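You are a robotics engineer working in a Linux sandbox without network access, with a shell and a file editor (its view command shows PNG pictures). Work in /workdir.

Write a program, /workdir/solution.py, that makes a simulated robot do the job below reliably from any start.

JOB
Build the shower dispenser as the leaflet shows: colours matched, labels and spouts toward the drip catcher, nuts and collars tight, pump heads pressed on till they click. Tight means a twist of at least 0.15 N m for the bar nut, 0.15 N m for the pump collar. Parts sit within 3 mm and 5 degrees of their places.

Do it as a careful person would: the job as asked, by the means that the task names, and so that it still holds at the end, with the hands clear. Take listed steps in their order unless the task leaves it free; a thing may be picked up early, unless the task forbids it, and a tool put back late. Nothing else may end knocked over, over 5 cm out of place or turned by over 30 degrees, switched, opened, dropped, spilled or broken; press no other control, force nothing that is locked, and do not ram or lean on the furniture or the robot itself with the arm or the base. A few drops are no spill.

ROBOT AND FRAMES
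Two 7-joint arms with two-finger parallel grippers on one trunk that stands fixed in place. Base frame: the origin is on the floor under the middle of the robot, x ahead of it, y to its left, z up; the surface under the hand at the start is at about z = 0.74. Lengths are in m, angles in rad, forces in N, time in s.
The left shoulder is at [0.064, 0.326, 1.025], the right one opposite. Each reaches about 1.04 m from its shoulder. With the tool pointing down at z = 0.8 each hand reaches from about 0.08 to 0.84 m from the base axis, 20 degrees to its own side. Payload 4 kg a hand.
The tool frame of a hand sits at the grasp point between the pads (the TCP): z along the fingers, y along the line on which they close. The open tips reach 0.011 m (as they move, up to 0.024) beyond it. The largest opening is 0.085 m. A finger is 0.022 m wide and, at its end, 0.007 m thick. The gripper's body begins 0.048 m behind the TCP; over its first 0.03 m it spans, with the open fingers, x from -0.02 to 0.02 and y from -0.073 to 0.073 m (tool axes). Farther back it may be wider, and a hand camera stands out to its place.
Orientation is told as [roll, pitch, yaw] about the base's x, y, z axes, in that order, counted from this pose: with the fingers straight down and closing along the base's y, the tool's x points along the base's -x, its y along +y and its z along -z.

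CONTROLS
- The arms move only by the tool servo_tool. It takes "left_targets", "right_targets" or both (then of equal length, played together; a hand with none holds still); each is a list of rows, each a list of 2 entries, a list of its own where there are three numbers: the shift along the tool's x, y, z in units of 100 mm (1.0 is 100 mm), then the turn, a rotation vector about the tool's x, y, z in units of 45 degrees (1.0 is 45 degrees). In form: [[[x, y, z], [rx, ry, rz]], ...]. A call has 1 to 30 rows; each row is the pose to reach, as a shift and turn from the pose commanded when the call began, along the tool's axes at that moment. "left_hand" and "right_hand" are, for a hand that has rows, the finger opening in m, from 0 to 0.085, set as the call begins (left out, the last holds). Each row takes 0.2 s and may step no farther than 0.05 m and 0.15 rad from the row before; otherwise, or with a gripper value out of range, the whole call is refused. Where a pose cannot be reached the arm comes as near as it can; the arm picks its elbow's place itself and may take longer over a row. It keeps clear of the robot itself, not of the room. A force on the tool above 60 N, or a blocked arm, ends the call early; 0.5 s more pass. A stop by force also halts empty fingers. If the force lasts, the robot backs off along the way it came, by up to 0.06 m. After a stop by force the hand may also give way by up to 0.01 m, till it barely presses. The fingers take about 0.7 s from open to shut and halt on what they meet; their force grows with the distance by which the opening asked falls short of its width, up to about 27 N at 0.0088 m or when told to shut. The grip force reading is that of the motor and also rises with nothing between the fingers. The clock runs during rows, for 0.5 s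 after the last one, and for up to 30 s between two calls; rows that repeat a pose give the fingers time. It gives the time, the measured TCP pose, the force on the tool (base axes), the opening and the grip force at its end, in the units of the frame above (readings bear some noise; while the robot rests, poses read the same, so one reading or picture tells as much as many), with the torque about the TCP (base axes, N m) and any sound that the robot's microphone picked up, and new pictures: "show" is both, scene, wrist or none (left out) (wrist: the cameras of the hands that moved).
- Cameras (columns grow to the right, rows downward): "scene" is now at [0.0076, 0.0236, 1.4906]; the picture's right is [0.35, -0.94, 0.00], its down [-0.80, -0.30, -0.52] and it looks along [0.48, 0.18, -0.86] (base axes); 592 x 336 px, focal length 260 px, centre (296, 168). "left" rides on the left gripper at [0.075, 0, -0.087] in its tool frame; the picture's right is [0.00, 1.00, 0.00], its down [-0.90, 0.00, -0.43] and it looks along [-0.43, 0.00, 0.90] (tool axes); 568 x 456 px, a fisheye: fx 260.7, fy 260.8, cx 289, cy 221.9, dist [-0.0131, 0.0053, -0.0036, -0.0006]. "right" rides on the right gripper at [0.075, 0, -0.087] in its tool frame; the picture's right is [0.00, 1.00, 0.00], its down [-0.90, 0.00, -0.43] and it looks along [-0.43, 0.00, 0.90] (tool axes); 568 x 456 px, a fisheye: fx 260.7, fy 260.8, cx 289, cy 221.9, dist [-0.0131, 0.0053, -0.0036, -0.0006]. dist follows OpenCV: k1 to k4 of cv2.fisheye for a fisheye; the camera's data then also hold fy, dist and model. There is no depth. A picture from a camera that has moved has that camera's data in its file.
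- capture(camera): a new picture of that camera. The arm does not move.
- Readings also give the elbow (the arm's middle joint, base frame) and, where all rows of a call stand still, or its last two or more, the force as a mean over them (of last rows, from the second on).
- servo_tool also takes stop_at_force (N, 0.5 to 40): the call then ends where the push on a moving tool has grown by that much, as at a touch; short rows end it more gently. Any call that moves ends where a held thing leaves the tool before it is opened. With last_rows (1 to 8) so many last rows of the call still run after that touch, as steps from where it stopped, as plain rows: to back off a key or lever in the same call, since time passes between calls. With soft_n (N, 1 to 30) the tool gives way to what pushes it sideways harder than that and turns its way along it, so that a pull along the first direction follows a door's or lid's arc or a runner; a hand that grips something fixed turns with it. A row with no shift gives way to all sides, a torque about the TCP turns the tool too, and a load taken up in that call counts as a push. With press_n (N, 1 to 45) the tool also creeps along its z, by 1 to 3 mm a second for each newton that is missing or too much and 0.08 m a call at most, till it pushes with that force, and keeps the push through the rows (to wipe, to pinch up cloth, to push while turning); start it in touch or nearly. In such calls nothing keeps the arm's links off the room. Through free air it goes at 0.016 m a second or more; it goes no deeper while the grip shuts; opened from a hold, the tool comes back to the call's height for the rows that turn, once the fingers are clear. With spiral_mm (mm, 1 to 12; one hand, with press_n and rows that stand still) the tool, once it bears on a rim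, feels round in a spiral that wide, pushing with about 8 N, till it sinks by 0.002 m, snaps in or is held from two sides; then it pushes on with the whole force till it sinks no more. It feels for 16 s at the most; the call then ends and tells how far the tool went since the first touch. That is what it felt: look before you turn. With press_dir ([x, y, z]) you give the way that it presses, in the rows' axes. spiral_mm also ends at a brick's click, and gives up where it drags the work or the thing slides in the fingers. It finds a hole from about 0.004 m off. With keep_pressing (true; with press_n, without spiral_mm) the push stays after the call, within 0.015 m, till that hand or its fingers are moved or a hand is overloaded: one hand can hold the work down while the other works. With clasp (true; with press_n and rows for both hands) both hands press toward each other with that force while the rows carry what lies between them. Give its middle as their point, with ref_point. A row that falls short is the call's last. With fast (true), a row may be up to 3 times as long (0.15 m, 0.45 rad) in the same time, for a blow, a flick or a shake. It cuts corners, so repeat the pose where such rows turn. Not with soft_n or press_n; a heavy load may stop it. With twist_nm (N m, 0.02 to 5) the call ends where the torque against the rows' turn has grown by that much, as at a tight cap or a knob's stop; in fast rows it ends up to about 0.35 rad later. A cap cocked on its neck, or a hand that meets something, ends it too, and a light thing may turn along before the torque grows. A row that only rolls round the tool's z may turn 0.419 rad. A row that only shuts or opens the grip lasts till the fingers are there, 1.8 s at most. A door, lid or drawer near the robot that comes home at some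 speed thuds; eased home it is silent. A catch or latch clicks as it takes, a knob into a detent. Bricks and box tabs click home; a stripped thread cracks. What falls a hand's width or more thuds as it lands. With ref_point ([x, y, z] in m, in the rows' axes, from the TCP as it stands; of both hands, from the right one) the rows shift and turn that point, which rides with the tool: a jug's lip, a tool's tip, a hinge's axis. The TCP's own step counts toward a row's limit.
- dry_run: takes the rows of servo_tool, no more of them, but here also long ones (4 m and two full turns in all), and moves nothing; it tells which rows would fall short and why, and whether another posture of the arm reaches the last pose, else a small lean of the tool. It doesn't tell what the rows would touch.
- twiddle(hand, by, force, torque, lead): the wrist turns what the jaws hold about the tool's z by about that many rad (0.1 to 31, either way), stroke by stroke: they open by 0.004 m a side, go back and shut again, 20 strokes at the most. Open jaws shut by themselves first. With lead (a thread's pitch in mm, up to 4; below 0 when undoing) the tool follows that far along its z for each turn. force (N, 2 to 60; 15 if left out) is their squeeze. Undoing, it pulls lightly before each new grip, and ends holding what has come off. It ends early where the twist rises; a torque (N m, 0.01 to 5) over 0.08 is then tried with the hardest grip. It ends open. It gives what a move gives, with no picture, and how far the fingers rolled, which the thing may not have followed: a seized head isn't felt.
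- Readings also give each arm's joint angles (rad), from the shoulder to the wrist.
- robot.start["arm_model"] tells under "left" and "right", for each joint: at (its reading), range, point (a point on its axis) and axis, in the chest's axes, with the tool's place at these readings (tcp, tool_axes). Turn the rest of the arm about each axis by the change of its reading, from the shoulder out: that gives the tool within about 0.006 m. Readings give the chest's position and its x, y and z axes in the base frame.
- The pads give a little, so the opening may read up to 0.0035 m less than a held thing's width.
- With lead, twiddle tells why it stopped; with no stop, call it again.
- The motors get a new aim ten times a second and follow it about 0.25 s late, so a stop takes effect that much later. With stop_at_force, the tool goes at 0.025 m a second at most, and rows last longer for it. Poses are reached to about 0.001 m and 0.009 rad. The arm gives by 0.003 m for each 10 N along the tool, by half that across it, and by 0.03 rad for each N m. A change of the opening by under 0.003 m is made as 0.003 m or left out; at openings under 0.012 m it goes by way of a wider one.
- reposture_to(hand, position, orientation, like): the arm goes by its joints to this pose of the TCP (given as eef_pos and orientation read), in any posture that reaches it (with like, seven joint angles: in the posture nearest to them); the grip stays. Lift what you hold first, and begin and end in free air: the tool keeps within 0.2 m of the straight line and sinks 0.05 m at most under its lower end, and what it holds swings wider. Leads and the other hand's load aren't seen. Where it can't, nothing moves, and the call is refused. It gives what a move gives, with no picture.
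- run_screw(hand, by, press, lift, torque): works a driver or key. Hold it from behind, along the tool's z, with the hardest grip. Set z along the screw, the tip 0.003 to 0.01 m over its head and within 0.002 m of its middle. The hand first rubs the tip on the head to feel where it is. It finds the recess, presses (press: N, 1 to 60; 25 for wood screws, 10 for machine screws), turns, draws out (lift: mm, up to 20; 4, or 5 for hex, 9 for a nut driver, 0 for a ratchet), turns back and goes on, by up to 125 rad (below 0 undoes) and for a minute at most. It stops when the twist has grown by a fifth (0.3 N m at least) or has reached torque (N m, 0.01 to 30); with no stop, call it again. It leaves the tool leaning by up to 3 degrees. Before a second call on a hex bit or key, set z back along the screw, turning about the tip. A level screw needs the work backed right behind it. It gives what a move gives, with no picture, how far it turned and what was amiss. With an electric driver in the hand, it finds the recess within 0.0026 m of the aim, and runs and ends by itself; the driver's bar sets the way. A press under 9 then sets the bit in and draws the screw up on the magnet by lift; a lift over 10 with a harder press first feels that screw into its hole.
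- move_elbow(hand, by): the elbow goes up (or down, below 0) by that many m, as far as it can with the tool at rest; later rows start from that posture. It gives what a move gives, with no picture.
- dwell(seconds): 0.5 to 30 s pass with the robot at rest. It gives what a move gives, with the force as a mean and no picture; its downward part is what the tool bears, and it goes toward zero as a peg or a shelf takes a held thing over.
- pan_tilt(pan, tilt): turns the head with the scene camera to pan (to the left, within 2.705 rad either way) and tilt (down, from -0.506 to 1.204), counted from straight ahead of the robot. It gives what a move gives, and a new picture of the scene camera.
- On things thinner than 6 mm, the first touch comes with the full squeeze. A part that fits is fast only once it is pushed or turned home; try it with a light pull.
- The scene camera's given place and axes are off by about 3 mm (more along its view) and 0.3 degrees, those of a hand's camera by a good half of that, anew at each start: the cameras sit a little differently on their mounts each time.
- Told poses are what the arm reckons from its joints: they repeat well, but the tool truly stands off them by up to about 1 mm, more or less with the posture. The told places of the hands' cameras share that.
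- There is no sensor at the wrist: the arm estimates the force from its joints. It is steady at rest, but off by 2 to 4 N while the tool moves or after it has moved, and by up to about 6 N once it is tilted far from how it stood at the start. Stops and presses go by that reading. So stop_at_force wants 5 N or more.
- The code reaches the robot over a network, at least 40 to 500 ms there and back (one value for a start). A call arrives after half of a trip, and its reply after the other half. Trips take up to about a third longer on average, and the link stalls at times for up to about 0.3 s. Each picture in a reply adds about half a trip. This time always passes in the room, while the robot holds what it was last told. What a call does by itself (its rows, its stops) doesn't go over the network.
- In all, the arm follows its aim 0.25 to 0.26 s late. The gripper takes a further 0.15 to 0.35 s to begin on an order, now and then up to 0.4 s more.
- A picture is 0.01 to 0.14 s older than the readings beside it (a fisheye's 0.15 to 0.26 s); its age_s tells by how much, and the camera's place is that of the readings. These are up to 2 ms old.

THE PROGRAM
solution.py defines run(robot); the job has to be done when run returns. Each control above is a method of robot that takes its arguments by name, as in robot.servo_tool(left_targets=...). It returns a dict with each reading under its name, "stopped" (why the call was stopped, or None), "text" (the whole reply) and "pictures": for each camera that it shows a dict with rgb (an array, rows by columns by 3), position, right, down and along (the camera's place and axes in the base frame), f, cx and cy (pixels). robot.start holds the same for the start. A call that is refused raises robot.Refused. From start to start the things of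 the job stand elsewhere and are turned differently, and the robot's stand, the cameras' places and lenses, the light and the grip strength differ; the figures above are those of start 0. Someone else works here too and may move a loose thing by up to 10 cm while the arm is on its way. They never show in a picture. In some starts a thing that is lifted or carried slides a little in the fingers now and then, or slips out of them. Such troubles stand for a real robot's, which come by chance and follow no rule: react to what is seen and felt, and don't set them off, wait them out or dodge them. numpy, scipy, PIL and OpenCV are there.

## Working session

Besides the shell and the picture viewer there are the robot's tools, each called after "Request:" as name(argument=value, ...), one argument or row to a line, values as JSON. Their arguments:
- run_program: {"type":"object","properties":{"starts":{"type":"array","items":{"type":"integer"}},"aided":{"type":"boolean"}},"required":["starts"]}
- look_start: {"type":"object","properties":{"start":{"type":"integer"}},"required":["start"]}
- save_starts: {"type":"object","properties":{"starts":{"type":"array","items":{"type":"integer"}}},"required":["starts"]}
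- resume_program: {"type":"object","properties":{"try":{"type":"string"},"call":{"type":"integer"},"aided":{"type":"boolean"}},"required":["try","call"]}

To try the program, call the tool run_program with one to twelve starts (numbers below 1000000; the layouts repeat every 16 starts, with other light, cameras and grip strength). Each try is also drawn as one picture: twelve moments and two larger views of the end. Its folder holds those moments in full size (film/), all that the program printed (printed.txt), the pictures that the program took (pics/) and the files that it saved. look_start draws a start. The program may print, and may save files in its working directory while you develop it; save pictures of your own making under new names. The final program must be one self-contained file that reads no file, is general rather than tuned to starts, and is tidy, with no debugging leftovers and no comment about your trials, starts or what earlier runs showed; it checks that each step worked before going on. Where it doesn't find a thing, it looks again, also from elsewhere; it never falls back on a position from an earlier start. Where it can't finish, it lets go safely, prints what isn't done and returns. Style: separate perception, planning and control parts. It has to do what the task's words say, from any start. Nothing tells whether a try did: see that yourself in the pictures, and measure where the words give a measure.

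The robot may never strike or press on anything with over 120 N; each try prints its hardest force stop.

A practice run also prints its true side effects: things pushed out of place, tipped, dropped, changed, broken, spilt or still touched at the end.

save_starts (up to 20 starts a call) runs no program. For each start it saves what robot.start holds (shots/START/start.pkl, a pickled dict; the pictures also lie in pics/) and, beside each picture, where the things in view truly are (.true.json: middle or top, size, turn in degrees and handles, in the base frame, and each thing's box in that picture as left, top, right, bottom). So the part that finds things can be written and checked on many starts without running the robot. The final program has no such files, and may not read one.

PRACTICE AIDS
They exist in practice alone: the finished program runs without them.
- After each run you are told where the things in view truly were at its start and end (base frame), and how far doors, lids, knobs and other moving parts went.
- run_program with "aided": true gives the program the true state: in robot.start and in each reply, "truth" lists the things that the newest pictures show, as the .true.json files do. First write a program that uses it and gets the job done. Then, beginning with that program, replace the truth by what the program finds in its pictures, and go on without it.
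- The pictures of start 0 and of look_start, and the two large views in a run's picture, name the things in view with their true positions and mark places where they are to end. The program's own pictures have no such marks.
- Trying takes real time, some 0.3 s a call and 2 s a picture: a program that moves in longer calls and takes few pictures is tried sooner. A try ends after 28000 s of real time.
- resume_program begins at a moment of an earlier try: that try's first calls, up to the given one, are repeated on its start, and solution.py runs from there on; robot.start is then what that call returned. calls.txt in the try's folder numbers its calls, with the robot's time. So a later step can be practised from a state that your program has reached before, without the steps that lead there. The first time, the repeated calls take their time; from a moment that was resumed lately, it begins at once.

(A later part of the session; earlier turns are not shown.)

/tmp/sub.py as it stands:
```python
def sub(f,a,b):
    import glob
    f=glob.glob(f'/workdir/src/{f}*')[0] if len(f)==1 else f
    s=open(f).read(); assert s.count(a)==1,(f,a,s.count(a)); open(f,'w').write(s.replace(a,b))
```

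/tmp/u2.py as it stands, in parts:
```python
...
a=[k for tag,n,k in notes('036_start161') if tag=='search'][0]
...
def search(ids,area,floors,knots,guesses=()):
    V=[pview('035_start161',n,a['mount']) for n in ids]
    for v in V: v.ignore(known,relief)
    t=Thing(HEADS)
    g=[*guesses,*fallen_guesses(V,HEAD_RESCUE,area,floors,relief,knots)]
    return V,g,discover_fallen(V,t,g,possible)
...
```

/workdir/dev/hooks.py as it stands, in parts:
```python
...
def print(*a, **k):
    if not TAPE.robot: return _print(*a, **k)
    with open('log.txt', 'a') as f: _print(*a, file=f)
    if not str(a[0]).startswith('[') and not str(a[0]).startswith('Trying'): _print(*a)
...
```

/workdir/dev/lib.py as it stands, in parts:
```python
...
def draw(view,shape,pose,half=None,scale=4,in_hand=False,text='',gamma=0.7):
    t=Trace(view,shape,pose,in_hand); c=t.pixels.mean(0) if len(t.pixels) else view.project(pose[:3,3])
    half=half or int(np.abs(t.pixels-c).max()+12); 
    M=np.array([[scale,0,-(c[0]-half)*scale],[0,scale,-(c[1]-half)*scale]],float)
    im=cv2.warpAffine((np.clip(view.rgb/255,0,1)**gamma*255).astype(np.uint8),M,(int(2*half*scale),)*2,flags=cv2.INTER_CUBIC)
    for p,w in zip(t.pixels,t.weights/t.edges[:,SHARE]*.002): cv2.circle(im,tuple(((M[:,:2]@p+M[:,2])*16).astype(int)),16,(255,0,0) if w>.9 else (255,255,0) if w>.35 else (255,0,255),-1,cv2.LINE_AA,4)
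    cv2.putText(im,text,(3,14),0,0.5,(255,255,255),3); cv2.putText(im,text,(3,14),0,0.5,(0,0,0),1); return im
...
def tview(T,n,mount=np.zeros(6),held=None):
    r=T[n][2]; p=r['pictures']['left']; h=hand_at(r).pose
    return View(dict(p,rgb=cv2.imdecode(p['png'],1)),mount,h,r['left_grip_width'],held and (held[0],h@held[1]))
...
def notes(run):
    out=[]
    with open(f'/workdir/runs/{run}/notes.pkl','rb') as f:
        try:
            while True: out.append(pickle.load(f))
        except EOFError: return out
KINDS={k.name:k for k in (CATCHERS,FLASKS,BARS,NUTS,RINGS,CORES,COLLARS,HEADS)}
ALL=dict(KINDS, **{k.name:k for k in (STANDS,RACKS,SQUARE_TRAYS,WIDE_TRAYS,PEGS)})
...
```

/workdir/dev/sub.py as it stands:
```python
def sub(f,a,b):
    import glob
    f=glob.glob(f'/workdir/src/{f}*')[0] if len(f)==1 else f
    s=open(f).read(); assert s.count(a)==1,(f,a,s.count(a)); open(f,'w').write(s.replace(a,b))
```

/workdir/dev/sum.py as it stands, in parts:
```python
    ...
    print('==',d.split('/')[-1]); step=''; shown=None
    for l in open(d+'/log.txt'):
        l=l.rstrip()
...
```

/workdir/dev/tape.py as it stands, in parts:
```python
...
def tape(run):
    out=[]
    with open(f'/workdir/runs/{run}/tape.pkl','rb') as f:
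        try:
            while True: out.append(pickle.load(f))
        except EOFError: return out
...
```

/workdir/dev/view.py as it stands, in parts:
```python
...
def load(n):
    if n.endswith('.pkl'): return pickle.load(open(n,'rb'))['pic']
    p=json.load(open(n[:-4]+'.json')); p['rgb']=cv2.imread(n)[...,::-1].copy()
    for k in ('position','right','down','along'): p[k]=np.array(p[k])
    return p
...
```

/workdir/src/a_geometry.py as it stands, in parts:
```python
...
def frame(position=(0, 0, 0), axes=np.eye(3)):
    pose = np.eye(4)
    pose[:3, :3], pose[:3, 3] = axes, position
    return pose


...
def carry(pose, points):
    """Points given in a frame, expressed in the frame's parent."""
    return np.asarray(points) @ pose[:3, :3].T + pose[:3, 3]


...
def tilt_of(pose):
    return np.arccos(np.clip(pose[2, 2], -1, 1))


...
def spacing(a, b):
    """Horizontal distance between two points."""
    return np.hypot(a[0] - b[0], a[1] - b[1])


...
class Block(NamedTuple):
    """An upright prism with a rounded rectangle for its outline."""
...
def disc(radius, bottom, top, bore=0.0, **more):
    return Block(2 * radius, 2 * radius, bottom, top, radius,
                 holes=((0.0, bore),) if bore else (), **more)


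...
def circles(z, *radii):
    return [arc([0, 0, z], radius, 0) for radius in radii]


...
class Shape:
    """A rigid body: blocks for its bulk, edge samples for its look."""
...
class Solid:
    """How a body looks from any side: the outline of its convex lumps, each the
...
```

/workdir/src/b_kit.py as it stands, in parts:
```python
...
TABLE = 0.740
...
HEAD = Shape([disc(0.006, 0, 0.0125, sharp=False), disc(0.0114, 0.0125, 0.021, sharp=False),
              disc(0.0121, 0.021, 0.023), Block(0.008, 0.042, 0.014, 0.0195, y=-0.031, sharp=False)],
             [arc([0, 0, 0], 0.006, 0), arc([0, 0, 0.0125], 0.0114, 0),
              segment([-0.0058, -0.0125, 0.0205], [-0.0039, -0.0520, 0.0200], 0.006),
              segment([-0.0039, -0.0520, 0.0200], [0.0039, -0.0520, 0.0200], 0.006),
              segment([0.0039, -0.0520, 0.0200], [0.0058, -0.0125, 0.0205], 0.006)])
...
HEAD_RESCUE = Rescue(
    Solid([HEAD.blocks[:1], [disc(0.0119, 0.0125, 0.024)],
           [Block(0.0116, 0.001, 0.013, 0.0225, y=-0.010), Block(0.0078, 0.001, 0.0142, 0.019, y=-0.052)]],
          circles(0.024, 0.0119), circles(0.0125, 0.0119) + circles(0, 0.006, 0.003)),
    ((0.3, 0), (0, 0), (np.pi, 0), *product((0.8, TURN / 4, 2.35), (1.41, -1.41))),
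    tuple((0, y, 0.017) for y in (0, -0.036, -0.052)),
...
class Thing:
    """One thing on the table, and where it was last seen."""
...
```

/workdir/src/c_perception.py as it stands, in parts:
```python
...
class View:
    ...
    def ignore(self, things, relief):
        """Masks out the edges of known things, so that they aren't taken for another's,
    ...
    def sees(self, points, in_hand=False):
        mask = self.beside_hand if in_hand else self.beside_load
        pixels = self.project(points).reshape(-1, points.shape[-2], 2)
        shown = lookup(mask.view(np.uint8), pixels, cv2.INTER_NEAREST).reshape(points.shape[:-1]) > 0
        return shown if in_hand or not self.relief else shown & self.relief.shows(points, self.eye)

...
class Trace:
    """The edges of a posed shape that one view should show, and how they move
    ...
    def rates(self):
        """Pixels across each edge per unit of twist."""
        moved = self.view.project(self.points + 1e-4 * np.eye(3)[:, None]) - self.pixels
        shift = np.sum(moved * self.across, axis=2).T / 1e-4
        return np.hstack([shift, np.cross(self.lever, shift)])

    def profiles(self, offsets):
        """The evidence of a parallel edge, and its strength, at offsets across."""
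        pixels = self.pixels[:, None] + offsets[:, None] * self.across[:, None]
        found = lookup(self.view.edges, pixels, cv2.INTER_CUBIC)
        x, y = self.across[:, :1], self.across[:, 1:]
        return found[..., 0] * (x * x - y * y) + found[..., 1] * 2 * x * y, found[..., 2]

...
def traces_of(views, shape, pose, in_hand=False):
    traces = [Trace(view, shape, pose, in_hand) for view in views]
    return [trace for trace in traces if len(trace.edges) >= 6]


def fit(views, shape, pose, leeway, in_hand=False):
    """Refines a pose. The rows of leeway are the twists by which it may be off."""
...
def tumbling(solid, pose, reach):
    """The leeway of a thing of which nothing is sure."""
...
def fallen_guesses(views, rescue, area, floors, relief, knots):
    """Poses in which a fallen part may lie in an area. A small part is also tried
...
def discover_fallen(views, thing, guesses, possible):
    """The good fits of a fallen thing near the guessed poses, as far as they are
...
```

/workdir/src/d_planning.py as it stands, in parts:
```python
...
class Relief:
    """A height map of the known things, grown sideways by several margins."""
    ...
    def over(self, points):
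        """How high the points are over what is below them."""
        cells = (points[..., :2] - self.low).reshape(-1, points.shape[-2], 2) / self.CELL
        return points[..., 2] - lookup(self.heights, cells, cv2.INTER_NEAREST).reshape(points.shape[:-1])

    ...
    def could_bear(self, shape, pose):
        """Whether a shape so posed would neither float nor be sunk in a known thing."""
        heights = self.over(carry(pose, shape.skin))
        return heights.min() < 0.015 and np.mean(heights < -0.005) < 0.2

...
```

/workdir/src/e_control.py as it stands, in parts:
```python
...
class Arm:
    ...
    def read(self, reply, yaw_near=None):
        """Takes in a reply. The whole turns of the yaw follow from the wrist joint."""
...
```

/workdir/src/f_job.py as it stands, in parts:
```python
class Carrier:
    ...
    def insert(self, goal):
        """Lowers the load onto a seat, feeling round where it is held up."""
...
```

```bash
cd /workdir; grep -H -A1 "fallen? [1-4] " runs/0{25,26,27,28,29,30,31,32,33,34,36}_*/log.txt | grep -v '^--' | sed 's#runs/##; s#/log.txt##' | paste - - | sed -E 's/\[\(.*\)\]//; s/\[\] *\t/\t/' | awk '{$1=$1};1' | sed -E "s/, '\[.*'\]//; s/0[0-9]+_start[0-9]+-\[[0-9]+ [0-9]+s\]//; s/ cpu [0-9]+//; s/fallen\? //" | cut -c1-170 | grep -E "head|False fallen" | head -120
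```

```text
028_start48:[466 1535s] 4 collar None  searched False fallen True
028_start48:[675 2214s] 4 collar None  searched False fallen False
028_start48:[885 2895s] 4 pump head [0.3482 0.1066 0.7533] tilt 174 score 0.68 seen 1.97  searched True fallen True
028_start48:[915 2973s] 4 pump head [0.5673 0.6386 0.7651] tilt 95 score 0.42 seen 1.50  searched True fallen True
028_start48:[938 3029s] 4 pump head [0.5651 0.601 0.7521] tilt 91 score 0.38 seen 1.48  searched True fallen True
028_start48:[961 3090s] 4 pump head None  searched False fallen True
028_start48:[983 3146s] 4 pump head None  searched False fallen True
028_start48:[1038 3281s] 4 pump head None  searched False fallen True
028_start48:[1101 3495s] 4 pump head [0.4608 0.0132 0.7547] tilt 10 score 0.73 seen 1.47  searched True fallen False
028_start48:[1163 3660s] 4 pump head [0.6325 0.1706 0.7508] tilt 92 score 0.49 seen 1.54  searched True fallen True
028_start48:[1179 3706s] 4 pump head [0.633 0.1729 0.7544] tilt 92 score 0.53 seen 1.54  searched True fallen True
028_start48:[1202 3763s] 4 pump head [0.6621 0.1498 0.7657] tilt 91 score 0.54 seen 1.54  searched True fallen True
028_start48:[1224 3820s] 4 pump head [0.667 0.1856 0.761 ] tilt 91 score 0.44 seen 1.74  searched True fallen True
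028_start48:[1246 3875s] 4 pump head [0.6637 0.1532 0.7528] tilt 87 score 0.49 seen 1.56  searched True fallen True
028_start48:[1269 3941s] 4 pump head [0.6544 0.1708 0.7547] tilt 92 score 0.46 seen 1.54  searched True fallen True
028_start48:[1285 3984s] 4 pump head [0.6548 0.1747 0.753 ] tilt 92 score 0.52 seen 1.54  searched True fallen True
028_start56:[818 2505s] 4 pump head [0.6091 0.0519 0.7707] tilt 95 score 0.47 seen 1.45  searched True fallen True
028_start57:[563 1702s] 4 pump core None  searched False fallen True
028_start57:[618 1848s] 4 pump core None  searched False fallen True
028_start63:[1068 3325s] 4 pump head [ 0.5574 -0.1005 0.7543] tilt 22 score 0.71 seen 1.69  searched True fallen True
028_start63:[1097 3402s] 4 pump head [0.5159 0.4658 0.7515] tilt 17 score 0.69 seen 1.69  searched True fallen False
029_start102:[462 1988s] 4 pump head ['[ 0.529 -0.074 0.753] tilt 87 score 0.65 seen 1.81']  searched True fallen True tilt 87
029_start102:[478 2042s] 4 pump head ['[ 0.53 -0.074 0.753] tilt 86 score 0.66 seen 1.81']  searched True fallen True tilt 86
029_start102:[494 2096s] 4 pump head ['[ 0.53 -0.074 0.753] tilt 86 score 0.66 seen 1.83']  searched True fallen True tilt 86
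029_start102:[510 2149s] 4 pump head ['[ 0.53 -0.074 0.753] tilt 87 score 0.65 seen 1.81']  searched True fallen True tilt 87
029_start102:[526 2202s] 4 pump head ['[ 0.53 -0.074 0.753] tilt 86 score 0.65 seen 1.81']  searched True fallen True tilt 86
029_start102:[542 2256s] 4 pump head ['[ 0.53 -0.074 0.753] tilt 86 score 0.65 seen 1.80']  searched True fallen True tilt 86
029_start102:[558 2307s] 4 pump head ['[ 0.529 -0.074 0.753] tilt 87 score 0.66 seen 1.81']  searched True fallen True tilt 87
029_start102:[574 2357s] 4 pump head ['[ 0.529 -0.074 0.753] tilt 86 score 0.65 seen 1.80']  searched True fallen True tilt 86
029_start102:[590 2413s] 4 pump head ['[ 0.529 -0.074 0.753] tilt 87 score 0.66 seen 1.83']  searched True fallen True tilt 87
029_start102:[606 2465s] 4 pump head ['[ 0.53 -0.074 0.753] tilt 88 score 0.64 seen 1.83']  searched True fallen True tilt 88
029_start102:[622 2523s] 4 pump head ['[ 0.529 -0.074 0.753] tilt 86 score 0.66 seen 1.81']  searched True fallen True tilt 86
029_start108:[488 1953s] 4 pump head ['[0.622 0.222 0.753] tilt 175 score 0.61 seen 2.00'  searched True fallen True tilt 175
029_start108:[517 2049s] 4 pump head ['[0.511 0.585 0.757] tilt 174 score 0.59 seen 2.00'  searched True fallen True tilt 174
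029_start108:[547 2150s] 4 pump head ['[0.51 0.59 0.758] tilt 90 score 0.43 seen 2.03']  searched True fallen True tilt 90
029_start108:[579 2267s] 4 pump head ['[0.337 0.448 0.758] tilt 95 score 0.38 seen 2.02']  searched False fallen True tilt 97
029_start108:[595 2311s] 4 pump head  searched False fallen True tilt 60
029_start108:[641 2473s] 4 pump head ['[0.619 0.081 0.751] tilt 90 score 0.37 seen 1.83']  searched False fallen True tilt 89
029_start108:[651 2499s] 4 pump head ['[0.554 0.239 0.76 ] tilt 93 score 0.48 seen 1.34'  searched True fallen True tilt 81
029_start108:[659 2524s] 4 pump head  searched False fallen True tilt 81
029_start108:[681 2606s] 4 pump head ['[0.62 0.089 0.751] tilt 92 score 0.38 seen 1.84']  searched False fallen True tilt 82
029_start108:[689 2629s] 4 pump head ['[0.512 0.182 0.762] tilt 88 score 0.45 seen 1.15'  searched False fallen True tilt 58
029_start108:[697 2651s] 4 pump head ['[0.53 0.154 0.767] tilt 28 score 0.47 seen 1.56'  searched False fallen True tilt 82
029_start108:[743 2813s] 4 pump head ['[0.622 0.096 0.752] tilt 90 score 0.37 seen 1.83']  searched False fallen True tilt 82
029_start108:[753 2837s] 4 pump head ['[0.564 0.253 0.764] tilt 42 score 0.39 seen 1.23']  searched False fallen True tilt 26
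029_start108:[768 2882s] 4 pump head ['[0.338 0.448 0.753] tilt 81 score 0.36 seen 1.81']  searched False fallen True tilt 84
029_start108:[815 3046s] 4 pump head ['[ 0.521 -0.139 0.767] tilt 20 score 0.40 seen 1.56']  searched False fallen False tilt 88
029_start108:[861 3203s] 4 pump head ['[0.618 0.078 0.751] tilt 87 score 0.37 seen 1.86']  searched False fallen False tilt 85
029_start108:[871 3227s] 4 pump head  searched False fallen False tilt 30
029_start108:[917 3395s] 4 pump head ['[ 0.534 -0.102 0.757] tilt 89 score 0.52 seen 1.10'  searched True fallen True tilt 89
029_start108:[933 3439s] 4 pump head  searched False fallen True tilt 89
029_start108:[955 3531s] 4 pump head ['[0.621 0.086 0.751] tilt 90 score 0.38 seen 1.83']  searched False fallen True tilt 91
029_start108:[1001 3689s] 4 pump head ['[0.62 0.09 0.757] tilt 86 score 0.37 seen 1.78']  searched False fallen True tilt 86
029_start108:[1011 3716s] 4 pump head  searched False fallen True tilt 27
029_start108:[1057 3883s] 4 pump head ['[ 0.521 -0.144 0.752] tilt 4 score 0.39 seen 1.37']  searched False fallen False tilt 88
029_start108:[1073 3921s] 4 pump head  searched False fallen False tilt 88
029_start108:[1119 4075s] 4 pump head ['[0.619 0.081 0.754] tilt 86 score 0.38 seen 1.80']  searched False fallen False tilt 85
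029_start108:[1129 4104s] 4 pump head ['[0.553 0.237 0.765] tilt 95 score 0.47 seen 1.33'  searched False fallen False tilt 30
029_start108:[1144 4154s] 4 pump head  searched False fallen False tilt 85
029_start108:[1191 4324s] 4 pump head  searched False fallen False tilt 91
029_start108:[1207 4359s] 4 pump head  searched False fallen False tilt 93
029_start108:[1253 4515s] 4 pump head ['[0.62 0.09 0.75] tilt 93 score 0.38 seen 1.83']  searched False fallen False tilt 85
029_start108:[1269 4561s] 4 pump head ['[0.622 0.09 0.751] tilt 89 score 0.38 seen 1.84']  searched False fallen False tilt 87
029_start108:[1279 4586s] 4 pump head ['[0.553 0.236 0.76 ] tilt 89 score 0.46 seen 1.34'  searched False fallen False tilt 49
029_start108:[1355 4856s] 4 pump head  searched False fallen False tilt 85
029_start108:[1365 4883s] 4 pump head  searched False fallen False tilt 27
029_start108:[1411 5047s] 4 pump head  searched False fallen False tilt 91
029_start108:[1427 5082s] 4 pump head  searched False fallen False tilt 97
029_start108:[1473 5234s] 4 pump head ['[0.619 0.081 0.752] tilt 90 score 0.37 seen 1.84']  searched False fallen False tilt 88
029_start108:[1483 5261s] 4 pump head  searched False fallen False tilt 26
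029_start108:[1529 5429s] 4 pump head ['[ 0.519 -0.161 0.766] tilt 18 score 0.37 seen 1.64']  searched False fallen False tilt 86
029_start108:[1545 5467s] 4 pump head  searched False fallen False tilt 95
029_start108:[1591 5624s] 4 pump head ['[0.619 0.082 0.752] tilt 91 score 0.38 seen 1.80']  searched False fallen False tilt 85
029_start108:[1601 5648s] 4 pump head  searched False fallen False tilt 29
029_start108:[1647 5804s] 4 pump head ['[ 0.522 -0.15 0.752] tilt 4 score 0.41 seen 1.30']  searched False fallen False tilt 87
029_start108:[1693 5956s] 4 pump head  searched False fallen False tilt 88
029_start108:[1701 5979s] 4 pump head ['[0.525 0.152 0.753] tilt 39 score 0.40 seen 1.52']  searched False fallen False tilt 141
029_start108:[1710 5999s] 4 pump head  searched False fallen False tilt 30
029_start108:[1756 6156s] 4 pump head ['[ 0.522 -0.106 0.766] tilt 91 score 0.40 seen 1.36'  searched False fallen False tilt 88
029_start108:[1802 6314s] 4 pump head ['[0.619 0.081 0.751] tilt 88 score 0.37 seen 1.86']  searched False fallen False tilt 86
029_start108:[1812 6341s] 4 pump head ['[0.535 0.251 0.775] tilt 29 score 0.37 seen 1.50']  searched False fallen False tilt 27
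029_start108:[1858 6506s] 4 pump head  searched False fallen False tilt 93
029_start108:[1874 6543s] 4 pump head  searched False fallen False tilt 92
029_start108:[1920 6698s] 4 pump head ['[0.62 0.087 0.75 ] tilt 88 score 0.37 seen 1.83']  searched False fallen False tilt 88
029_start108:[1967 6849s] 4 pump head ['[ 0.52 -0.117 0.761] tilt 17 score 0.37 seen 1.68']  searched False fallen False tilt 86
029_start108:[2013 7003s] 4 pump head ['[0.619 0.081 0.751] tilt 92 score 0.37 seen 1.83']  searched False fallen False tilt 84
029_start108:[2060 7163s] 4 pump head ['[ 0.515 -0.127 0.759] tilt 90 score 0.38 seen 1.49']  searched False fallen False tilt 88
029_start108:[2076 7202s] 4 pump head ['[ 0.523 -0.133 0.758] tilt 92 score 0.51 seen 0.97'  searched True fallen True tilt 92
029_start108:[2092 7246s] 4 pump head ['[ 0.576 -0.162 0.752] tilt 89 score 0.40 seen 1.33']  searched True fallen True tilt 89
029_start108:[2108 7285s] 4 pump head ['[ 0.523 -0.128 0.761] tilt 94 score 0.47 seen 0.97'  searched True fallen True tilt 94
029_start108:[2124 7328s] 4 pump head  searched False fallen True tilt 94
029_start108:[2146 7408s] 4 pump head ['[0.618 0.08 0.751] tilt 91 score 0.37 seen 1.80']  searched False fallen True tilt 88
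029_start108:[2192 7566s] 4 pump head ['[0.618 0.08 0.752] tilt 91 score 0.38 seen 1.84']  searched False fallen True tilt 91
029_start108:[2202 7591s] 4 pump head ['[0.528 0.156 0.766] tilt 25 score 0.47 seen 1.43'  searched False fallen True tilt 53
029_start108:[2248 7746s] 4 pump head ['[ 0.525 -0.074 0.756] tilt 94 score 0.49 seen 0.94'  searched True fallen True tilt 94
029_start108:[2264 7788s] 4 pump head ['[ 0.592 -0.077 0.757] tilt 90 score 0.40 seen 1.25']  searched True fallen True tilt 88
030_start102:[279 1044s] 4 pump head ['[0.528 0.119 0.753] tilt 175 score 0.71 seen 1.98'  searched True fallen True tilt 180
030_start102:[309 1150s] 4 pump head ['[0.558 0.516 0.754] tilt 92 score 0.54 seen 2.05'  searched True fallen True tilt 90
030_start105:[312 1001s] 4 pump head ['[0.483 0.065 0.756] tilt 176 score 0.70 seen 1.97'  searched True fallen True tilt 180
030_start105:[341 1080s] 4 pump head ['[0.573 0.551 0.755] tilt 104 score 0.37 seen 1.40']  searched True fallen True tilt 90
030_start105:[364 1151s] 4 pump head  searched False fallen True tilt 90
030_start105:[386 1223s] 4 pump head ['[0.478 0.646 0.757] tilt 173 score 0.61 seen 1.98']  searched True fallen True tilt 180
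030_start105:[415 1306s] 4 pump head ['[0.509 0.541 0.754] tilt 92 score 0.54 seen 2.03']  searched True fallen True tilt 90
030_start105:[441 1390s] 4 pump head ['[0.5 0.504 0.752] tilt 16 score 0.67 seen 1.70'  searched True fallen False tilt 17
030_start105:[500 1532s] 4 pump head ['[0.369 0.219 0.767] tilt 171 score 0.61 seen 1.98'  searched True fallen True tilt 171
030_start105:[516 1573s] 4 pump head ['[0.369 0.219 0.767] tilt 171 score 0.61 seen 1.98'  searched True fallen True tilt 171
030_start105:[532 1611s] 4 pump head ['[0.369 0.219 0.767] tilt 171 score 0.61 seen 1.98'  searched True fallen True tilt 171
030_start105:[548 1652s] 4 pump head ['[0.369 0.219 0.767] tilt 171 score 0.59 seen 1.98'  searched True fallen True tilt 171
030_start105:[564 1691s] 4 pump head ['[0.369 0.219 0.767] tilt 171 score 0.60 seen 1.98'  searched True fallen True tilt 171
030_start105:[580 1729s] 4 pump head ['[0.369 0.219 0.767] tilt 172 score 0.63 seen 1.98'  searched True fallen True tilt 172
030_start108:[257 938s] 4 pump head ['[ 0.47 -0.027 0.755] tilt 4 score 0.69 seen 1.70'  searched True fallen False tilt 3
030_start108:[306 1082s] 4 pump head ['[ 0.467 -0.091 0.756] tilt 12 score 0.69 seen 1.64'  searched True fallen False tilt 3
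030_start108:[340 1204s] 4 pump head ['[ 0.504 -0.003 0.756] tilt 177 score 0.64 seen 2.00'  searched True fallen True tilt 180
030_start108:[370 1300s] 4 pump head ['[0.516 0.514 0.754] tilt 97 score 0.48 seen 2.05']  searched True fallen True tilt 90
030_start108:[399 1396s] 4 pump head ['[0.516 0.516 0.752] tilt 19 score 0.60 seen 1.68']  searched True fallen False tilt 17
030_start108:[450 1537s] 4 pump head ['[ 0.378 -0.194 0.76 ] tilt 175 score 0.44 seen 1.95'  searched True fallen True tilt 180
030_start108:[473 1612s] 4 pump head ['[ 0.363 -0.208 0.759] tilt 179 score 0.48 seen 1.87'  searched True fallen True tilt 180
030_start108:[496 1687s] 4 pump head ['[ 0.341 -0.212 0.759] tilt 176 score 0.53 seen 1.88'  searched True fallen True tilt 180
030_start108:[519 1760s] 4 pump head ['[ 0.358 -0.211 0.757] tilt 177 score 0.53 seen 1.85'  searched True fallen True tilt 180
030_start108:[542 1832s] 4 pump head ['[ 0.345 -0.21 0.758] tilt 178 score 0.54 seen 1.85'  searched True fallen True tilt 180
```

```bash
cd /workdir; cat > /tmp/u4.py <<'E'
exec(open('/tmp/u2.py').read().split("if __name__")[0])
import os
out=[]
for d in sorted(glob.glob('/workdir/runs/0[23]*_start*')):
    run=os.path.basename(d)
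    if run<'028' or not os.path.exists(d+'/notes.pkl'): continue
    N=notes(run); T=None; last=None
    for i,(tag,n,k) in enumerate(N):
        if tag=='search' and k['views']<=4 and i+1<len(N) and N[i+1][0]=='searched':
            b=N[i+1][2]
            key=(k['kind'],tuple(np.round(carry(b['pose'],KINDS[k['kind']].shape.middle)[:2]/0.02)),b['ok'])
            if key==last: continue
            last=key
            T=T or tape(run)
            ns=[m for m in range(n+1) if T[m][2]['pictures']][-k['views']:]
            out.append((f'{run[:3]}/{run[9:]}:{n}',k,b,[T[m] for m in ns]))
pickle.dump(out,open('/tmp/exam.pkl','wb')); print(len(out))
from collections import Counter; print(Counter((o[1]['kind'],o[2]['ok']) for o in out))
E
dev/py /tmp/u4.py; cat > /tmp/u5.py <<'E'
exec(open('/tmp/u2.py').read().split("if __name__")[0])
def exams(kind=None):
    for name,k,b,T in pickle.load(open('/tmp/exam.pkl','rb')):
        if kind and k['kind']!=kind: continue
        yield name,k,b,T
def setup(k,T,mask=True):
    known=[Thing(ALL[n],None,p,sh and Shape([Block(*x) for x in sh[0]],sh[1],ALL[n].shape.period)) for n,p,sh in k['known']]
    V=[tview(T,n,k['mount']) for n in range(len(T))]; relief=Relief(known)
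    if mask:
        for v in V: v.ignore(known,relief)
    return V,known,relief
if __name__=='__main__':
    ims=[]; S=HEAD_RESCUE.solid
    for name,k,b,T in exams('pump head'):
        if not b['ok'] : continue
        V,known,relief=setup(k,T,False)
        v=max(V,key=lambda v:Trace(v,S,b['pose']).seen-20*spacing(v.eye,b['pose'][:3,3]))
        ims.append(cv2.resize(draw(v,S,b['pose'],half=70,scale=1.5,text=f"{name} {np.degrees(tilt_of(b['pose'])):.0f}"),(210,210)))
    while len(ims)%8: ims.append(ims[0]*0)
    cv2.imwrite('/tmp/a.png',np.vstack([np.hstack(ims[i:i+8]) for i in range(0,len(ims),8)])[...,::-1])
E
dev/py /tmp/u5.py
```

```text
233
Counter({('pump head', False): 61, ('pump head', True): 53, ('nut', True): 23, ('collar', True): 23, ('pump core', True): 21, ('pump core', False): 18, ('bar', True): 11, ('flask', True): 9, ('ring', True): 7, ('drip catcher', True): 5, ('collar', False): 2})
```

View /tmp/a.png

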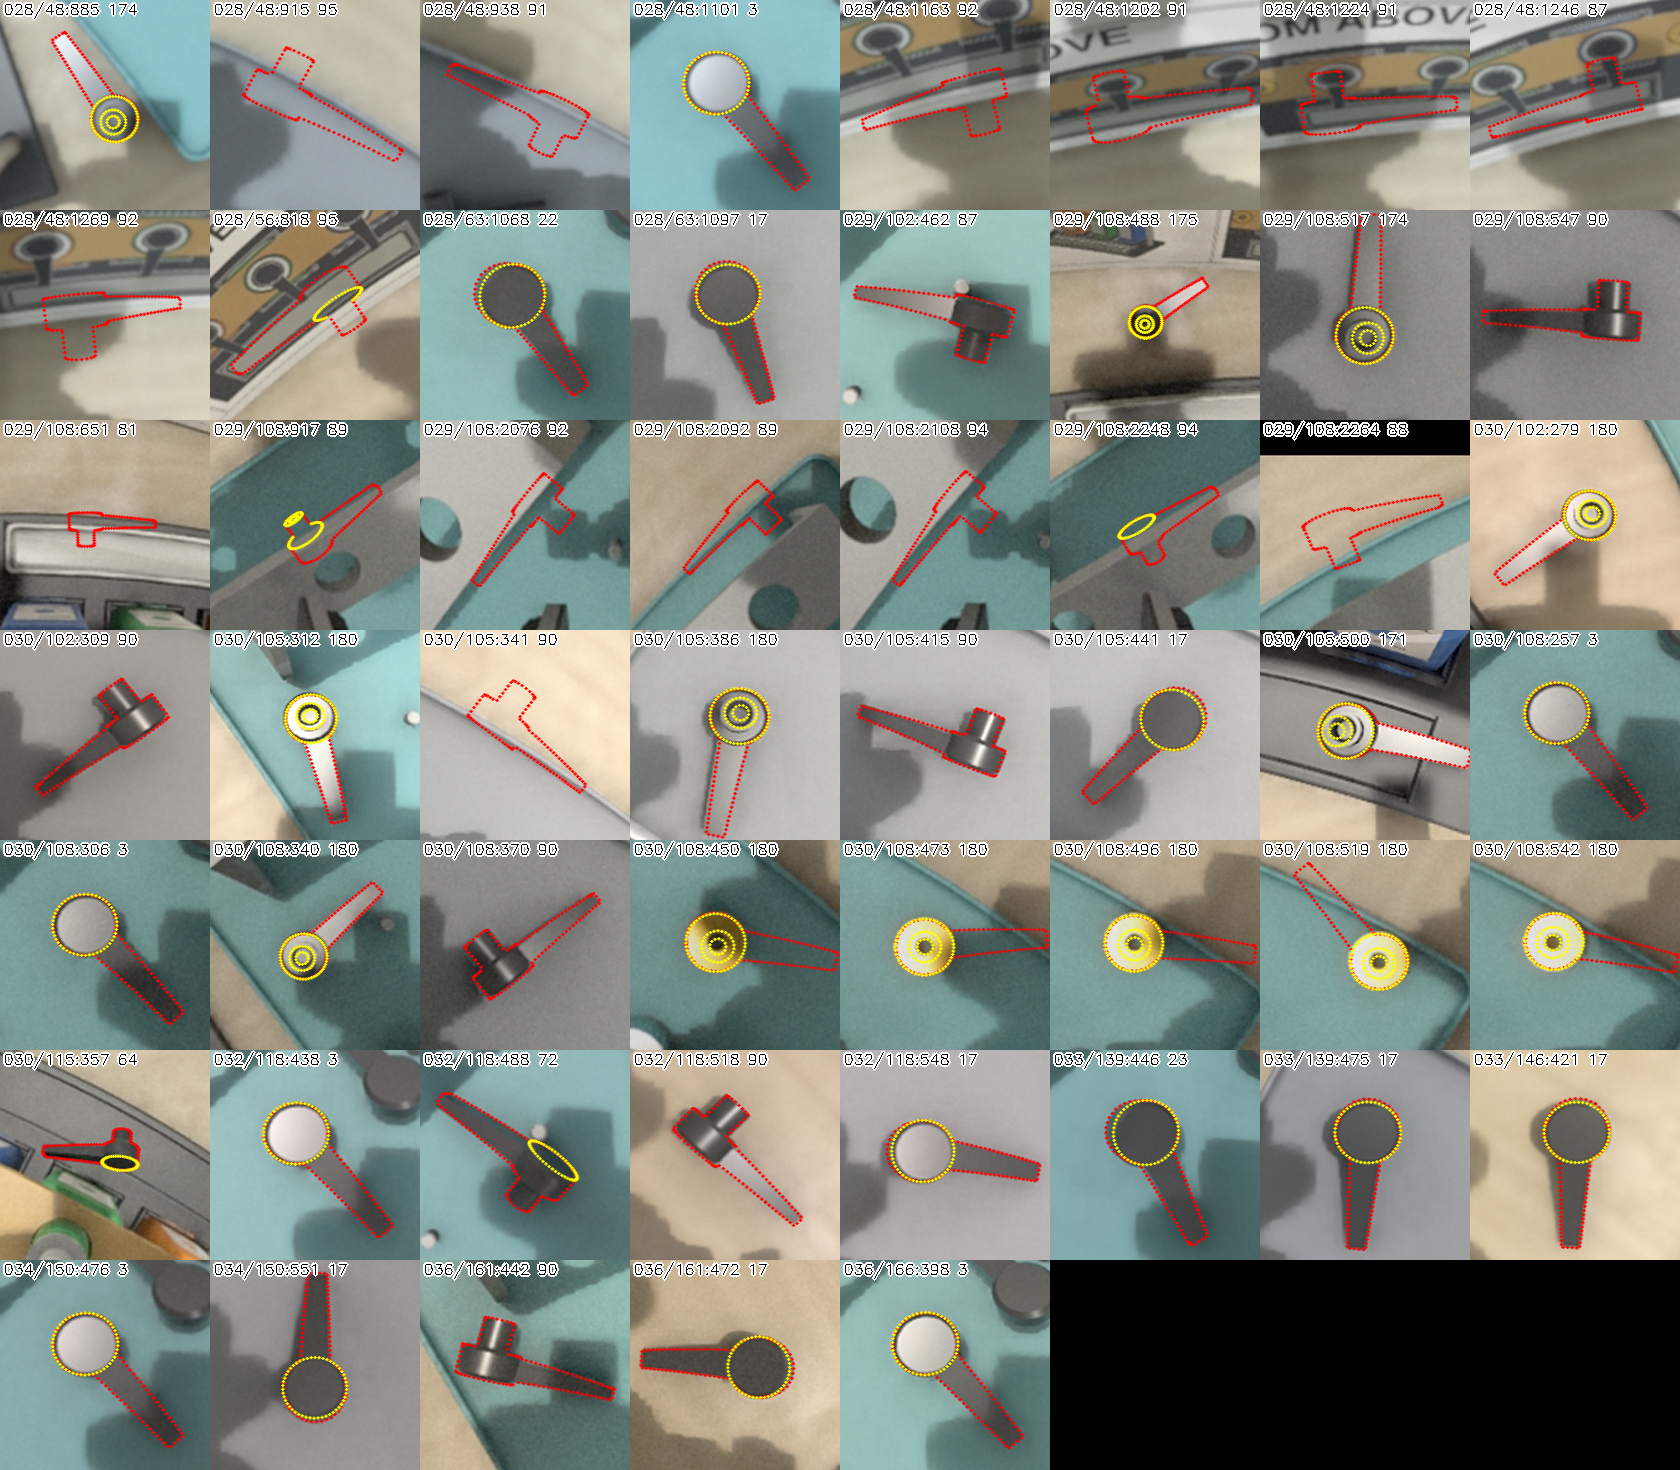

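```bash
cd /workdir; cat > /tmp/u6.py <<'E'
exec(open('/tmp/u5.py').read().split("if __name__")[0])
SIDE='029/102:462 029/108:547 030/102:309 030/105:415 030/108:370 032/118:488 032/118:518 036/161:442'.split()
UPS='028/48:885 029/108:517 030/102:279 030/105:312 030/105:386 030/108:340'.split()
TOP='028/63:1068 030/105:441 032/118:438 033/139:446 034/150:551 036/161:472'.split()
C=[]
for name,k,b,T in exams('pump head'):
    if name in SIDE+UPS+TOP:
        V,known,relief=setup(k,T,True); C.append([name,V,b['pose']])
V,g,fs=search([475,479],(np.array([.45,-.03]),np.array([.58,.1])),[0.744],2); C.append(['035',V,fs[0].pose]); SIDE.append('035')
P=dict(sr=6,dr=11.9,db=12.5,dt=24,ch=0.0,chh=1.0,rw=11.6,rb=13,rt=22.5,ty=52,tw=7.8,tb=14.2,tt=19,ur=11.9,bore=3,cb=0.0)
def solid(P):
    p={k:v/1000 for k,v in P.items()}; globals().update(p)
    return Solid([[disc(sr,0,db)],[disc(dr,db+cb,dt-chh),disc(dr-ch,db,dt)],[Block(rw,0.001,rb,rt,y=-0.010),Block(tw,0.001,tb,tt,y=-ty)]],
      circles(dt,dr-ch),circles(db,ur)+circles(0,sr,bore))
def scores(P,update=False):
    S=solid(P); out=[]
    for c in C:
        f=fit(c[1],S,c[2],tumbling(S,c[2],0.001)); out.append(f.score)
        if update: c[2]=f.pose
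    return np.array(out)
W=np.array([2. if c[0] in SIDE else 1 for c in C])
for _ in range(2): s=scores(P,True)
print([c[0] for c in C]); print(s.round(2))
best=np.average(s,weights=W); t0=time.time()
for step in (0.6,0.6,0.3,0.3):
    for key in P:
        for d in (step,-step):
            moved=False
            while True:
                Q=dict(P); Q[key]+=d
                if Q[key]<0: break
                m=np.average(scores(Q),weights=W)
                if m>best+0.0005: P,best,moved=Q,m,True
                else: break
            if moved: break
    s=scores(P,True); best=np.average(scores(P),weights=W)
    print({k:round(v,1) for k,v in P.items()},round(best,3),round(time.time()-t0),flush=True)
print(s.round(2))
E
dev/py /tmp/u6.py
```

```text
Traceback (most recent call last):
  File "/tmp/u6.py", line 1, in <module>
    exec(open('/tmp/u5.py').read().split("if __name__")[0])
    ~~~~^^^^^^^^^^^^^^^^^^^^^^^^^^^^^^^^^^^^^^^^^^^^^^^^^^^
  File "<string>", line 1
    exec(open('/tmp/u2.py').read().split("
                                         ^
SyntaxError: unterminated string literal (detected at line 1)
```

```bash
cd /workdir; python3 - <<'E'
a=open('/tmp/u2.py').read().split("if __name__")[0]
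b=open('/tmp/u5.py').read().split("\n",1)[1].split("if __name__")[0]
open('dev/lib2.py','w').write(a+b)
s=open('/tmp/u6.py').read().split("\n",1)[1]
open('/tmp/u6.py','w').write("exec(open('/workdir/dev/lib2.py').read())\n"+s.replace("; globals().update(p)","; globals().update(p)").replace("V,known,relief=setup(k,T,True)","V=setup(k,T,True)[0]"))
E
dev/py /tmp/u6.py
```

```text
['028/48:885', '028/63:1068', '029/102:462', '029/108:517', '029/108:547', '030/102:279', '030/102:309', '030/105:312', '030/105:386', '030/105:415', '030/105:441', '030/108:340', '030/108:370', '032/118:438', '032/118:488', '032/118:518', '033/139:446', '034/150:551', '036/161:442', '036/161:472', '035']
[0.71 0.71 0.65 0.6  0.43 0.71 0.54 0.68 0.6  0.53 0.68 0.64 0.48 0.73 0.64 0.59 0.73 0.69 0.55 0.69 0.49]
{'sr': 6.6, 'dr': 11.9, 'db': 13.1, 'dt': 23.4, 'ch': 1.2, 'chh': 1.6, 'rw': 11.6, 'rb': 13, 'rt': 23.1, 'ty': 52, 'tw': 7.8, 'tb': 14.2, 'tt': 19, 'ur': 11.9, 'bore': 3, 'cb': 0.0} 0.625 28
{'sr': 6.6, 'dr': 11.9, 'db': 12.5, 'dt': 24.0, 'ch': 1.2, 'chh': 1.6, 'rw': 11.6, 'rb': 13.6, 'rt': 23.1, 'ty': 51.4, 'tw': 7.8, 'tb': 14.2, 'tt': 19, 'ur': 11.9, 'bore': 3, 'cb': 1.2} 0.635 59
{'sr': 6.6, 'dr': 12.2, 'db': 12.2, 'dt': 24.0, 'ch': 1.8, 'chh': 1.6, 'rw': 11.3, 'rb': 13.6, 'rt': 23.1, 'ty': 51.4, 'tw': 7.8, 'tb': 13.9, 'tt': 19, 'ur': 11.9, 'bore': 3.3, 'cb': 1.5} 0.646 91
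{'sr': 6.6, 'dr': 12.2, 'db': 11.9, 'dt': 24.0, 'ch': 1.8, 'chh': 1.6, 'rw': 11.3, 'rb': 13.6, 'rt': 23.4, 'ty': 51.4, 'tw': 7.8, 'tb': 13.9, 'tt': 19, 'ur': 11.3, 'bore': 3.3, 'cb': 1.5} 0.653 121
[0.69 0.73 0.74 0.61 0.51 0.71 0.6  0.71 0.6  0.62 0.71 0.65 0.54 0.74 0.72 0.68 0.76 0.69 0.63 0.66 0.59]
```

```bash
cd /workdir; cp -r src old/src10; cat > /tmp/e1.py <<'E'
import sys; sys.path.insert(0,'/workdir/dev')
from sub import sub
sub('b','''    Solid([HEAD.blocks[:1], [disc(0.0119, 0.0125, 0.024)],
           [Block(0.0116, 0.001, 0.013, 0.0225, y=-0.010), Block(0.0078, 0.001, 0.0142, 0.019, y=-0.052)]],
          circles(0.024, 0.0119), circles(0.0125, 0.0119) + circles(0, 0.006, 0.003)),''',
'''    Solid([[disc(0.0066, 0, 0.012)], [disc(0.0122, 0.0134, 0.0224), disc(0.0105, 0.012, 0.024)],
           [Block(0.0113, 0.001, 0.0136, 0.0234, y=-0.010), Block(0.0078, 0.001, 0.0139, 0.019, y=-0.0514)]],
          circles(0.024, 0.0105), circles(0.012, 0.0113) + circles(0, 0.0066, 0.0033)),''')
sub('d','''        rays = (eye - points) / np.maximum(eye[2] - points[..., 2:], 0.001)
        return np.all([self.over(points + rise * rays) > 0
                       for rise in (0.005, 0.012, 0.025, 0.045, 0.07, 0.095, 0.12)], axis=0)''',
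'''        rays = (eye - points) / np.maximum(eye[2] - points[..., 2:], 0.001)
        rises = [0.005, 0.012, *(np.maximum(level - points[..., 2:], 0.005) for level in self.LEVELS)]
        return np.all([self.over(points + rise * rays) > 0 for rise in rises], axis=0)''')
sub('d','''    CELL, MARGINS = 0.001, (0.002, 0.005, 0.009, 0.016)
''','''    CELL, MARGINS = 0.001, (0.002, 0.005, 0.009, 0.016)
    LEVELS = TABLE + np.array([0.035, 0.06, 0.085, 0.106, 0.116, 0.139])   # near the tops of things
''')
E
python3 /tmp/e1.py; cat > /tmp/u7.py <<'E'
exec(open('/workdir/dev/lib2.py').read())
from scipy.linalg import eigh
part=int(sys.argv[1]); out=[]
def worst(views,solid,pose):
    middle=carry(pose,[solid.middle])
    views=sorted((v for v in views if v.sees(middle,in_hand=True)[0]),key=lambda v:spacing(v.eye,middle[0]))[:4]
    tr=traces_of(views,solid,pose)
    e=np.concatenate([t.profiles(np.array([-.5,0,.5]))[0].max(1) for t in tr]); w=np.concatenate([t.weights for t in tr])
    R=np.vstack([t.rates() for t in tr])[:,:2]; R/=np.linalg.norm(R,axis=1,keepdims=True)+1e-9
    return eigh(R.T*(w*e)@R,R.T*w@R,eigvals_only=True)[0],[round(t.seen,2) for t in tr]
for i,(name,k,b,T) in enumerate(exams()):
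    if i%2!=part: continue
    V,known,relief=setup(k,T); t=Thing(KINDS[k['kind']],k['colour'],k['pose'],fallen=True); R=t.kind.rescue
    back=0.03+max(carry(x.pose,x.shape.hull)[:,0].max() for x in known)
    poss=lambda p: carry(p,R.solid.middle)[0]<back and relief.could_bear(t.shape,p)
    nearby=[frame((x,y,0))@t.pose for x,y in product((0,-0.006,0.006),repeat=2)]
    fs=discover_fallen(V,t,[*nearby,*fallen_guesses(V,R,(k['low'],k['high']),k['floors'],relief,2)],poss)
    out.append((i,name,k['kind'],b['ok'],[(f,*worst(V,R.solid,f.pose)) for f in fs[:3]]))
pickle.dump([(i,n,k,o,[(f.pose,f.score,f.seen,w,s) for f,w,s in fs]) for i,n,k,o,fs in out],open(f'/tmp/ex{part}.pkl','wb'))
E
time (dev/py /tmp/u7.py 0 & dev/py /tmp/u7.py 1; wait)
```

```text
Still running in the background as job /tmp/bash_jobs.1000/c25fffa7953a (pid 12942).
```

```bash
ps aux | grep u7 | head -4; free -m; cat /tmp/bash_jobs.1000/c25fffa7953a/std*
```

```text
agent    13172  0.0  0.0   4320  2668 ?        S    14:04   0:00 grep u7
               total        used        free      shared  buff/cache   available
Mem:            3984        1468        2396          13         382        2516
Swap:              0           0           0
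```

```bash
ps aux | grep u7 | head -2; ls -la /tmp/ex?.pkl; which py-spy; cd /workdir; cat dev/py; cat > /tmp/u8.py <<'E'
exec(open('/workdir/dev/lib2.py').read())
import cProfile,pstats
name,k,b,T=next(x for x in exams('pump head') if x[0]=='036/161:442')
def go():
    V,known,relief=setup(k,T); t=Thing(KINDS[k['kind']],k['colour'],k['pose'],fallen=True); R=t.kind.rescue
    poss=lambda p: relief.could_bear(t.shape,p)
    nearby=[frame((x,y,0))@t.pose for x,y in product((0,-0.006,0.006),repeat=2)]
    return discover_fallen(V,t,[*nearby,*fallen_guesses(V,R,(k['low'],k['high']),k['floors'],relief,2)],poss)
cProfile.run('go()','/tmp/prof'); pstats.Stats('/tmp/prof').sort_stats('cumtime').print_stats(18)
E
dev/py /tmp/u8.py | cut -c1-150 | tail -26
```

```text
#!/bin/bash
PYTHONPATH=$PYTHONPATH:/workdir/dev exec python3 "$@"
         2661246 function calls (2646140 primitive calls) in 19.607 seconds

   Ordered by: cumulative time
   List reduced from 399 to 18 due to restriction <18>

   ncalls  tottime  percall  cumtime  percall filename:lineno(function)
        1    0.000    0.000   19.607   19.607 {built-in method builtins.exec}
        1    0.000    0.000   19.607   19.607 <string>:1(<module>)
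        1    0.000    0.000   19.607   19.607 /tmp/u8.py:4(go)
      328    0.383    0.001   17.577    0.054 /workdir/src/c_perception.py:142(fit)
        1    0.000    0.000    9.227    9.227 /workdir/src/c_perception.py:498(discover_fallen)
27845/12757    0.047    0.000    9.222    0.001 {built-in method builtins.sorted}
       57    0.000    0.000    9.199    0.161 /workdir/src/c_perception.py:511(<genexpr>)
       56    0.004    0.000    9.199    0.164 /workdir/src/c_perception.py:458(fallen_fit)
        1    0.000    0.000    9.084    9.084 /workdir/src/c_perception.py:489(fallen_guesses)
        2    0.013    0.007    8.617    4.308 /workdir/src/c_perception.py:478(spun_guesses)
      328    4.959    0.015    6.750    0.021 /workdir/src/c_perception.py:171(best_guess)
      656    0.020    0.000    6.383    0.010 /workdir/src/c_perception.py:137(traces_of)
     1748    0.096    0.000    6.362    0.004 /workdir/src/c_perception.py:97(__init__)
     1757    0.503    0.000    3.915    0.002 /workdir/src/a_geometry.py:307(look)
    15416    0.890    0.000    2.187    0.000 /workdir/src/c_perception.py:48(project)
     5012    0.273    0.000    1.768    0.000 /workdir/src/c_perception.py:105(locate)
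     4085    0.651    0.000    1.558    0.000 /workdir/src/c_perception.py:118(profiles)
     2016    0.054    0.000    1.488    0.001 /workdir/src/c_perception.py:76(sees)

ls: cannot access '/tmp/ex?.pkl': No such file or directory
which: no py-spy in (/usr/local/sbin:/usr/local/bin:/usr/sbin:/usr/bin:/sbin:/bin)
```

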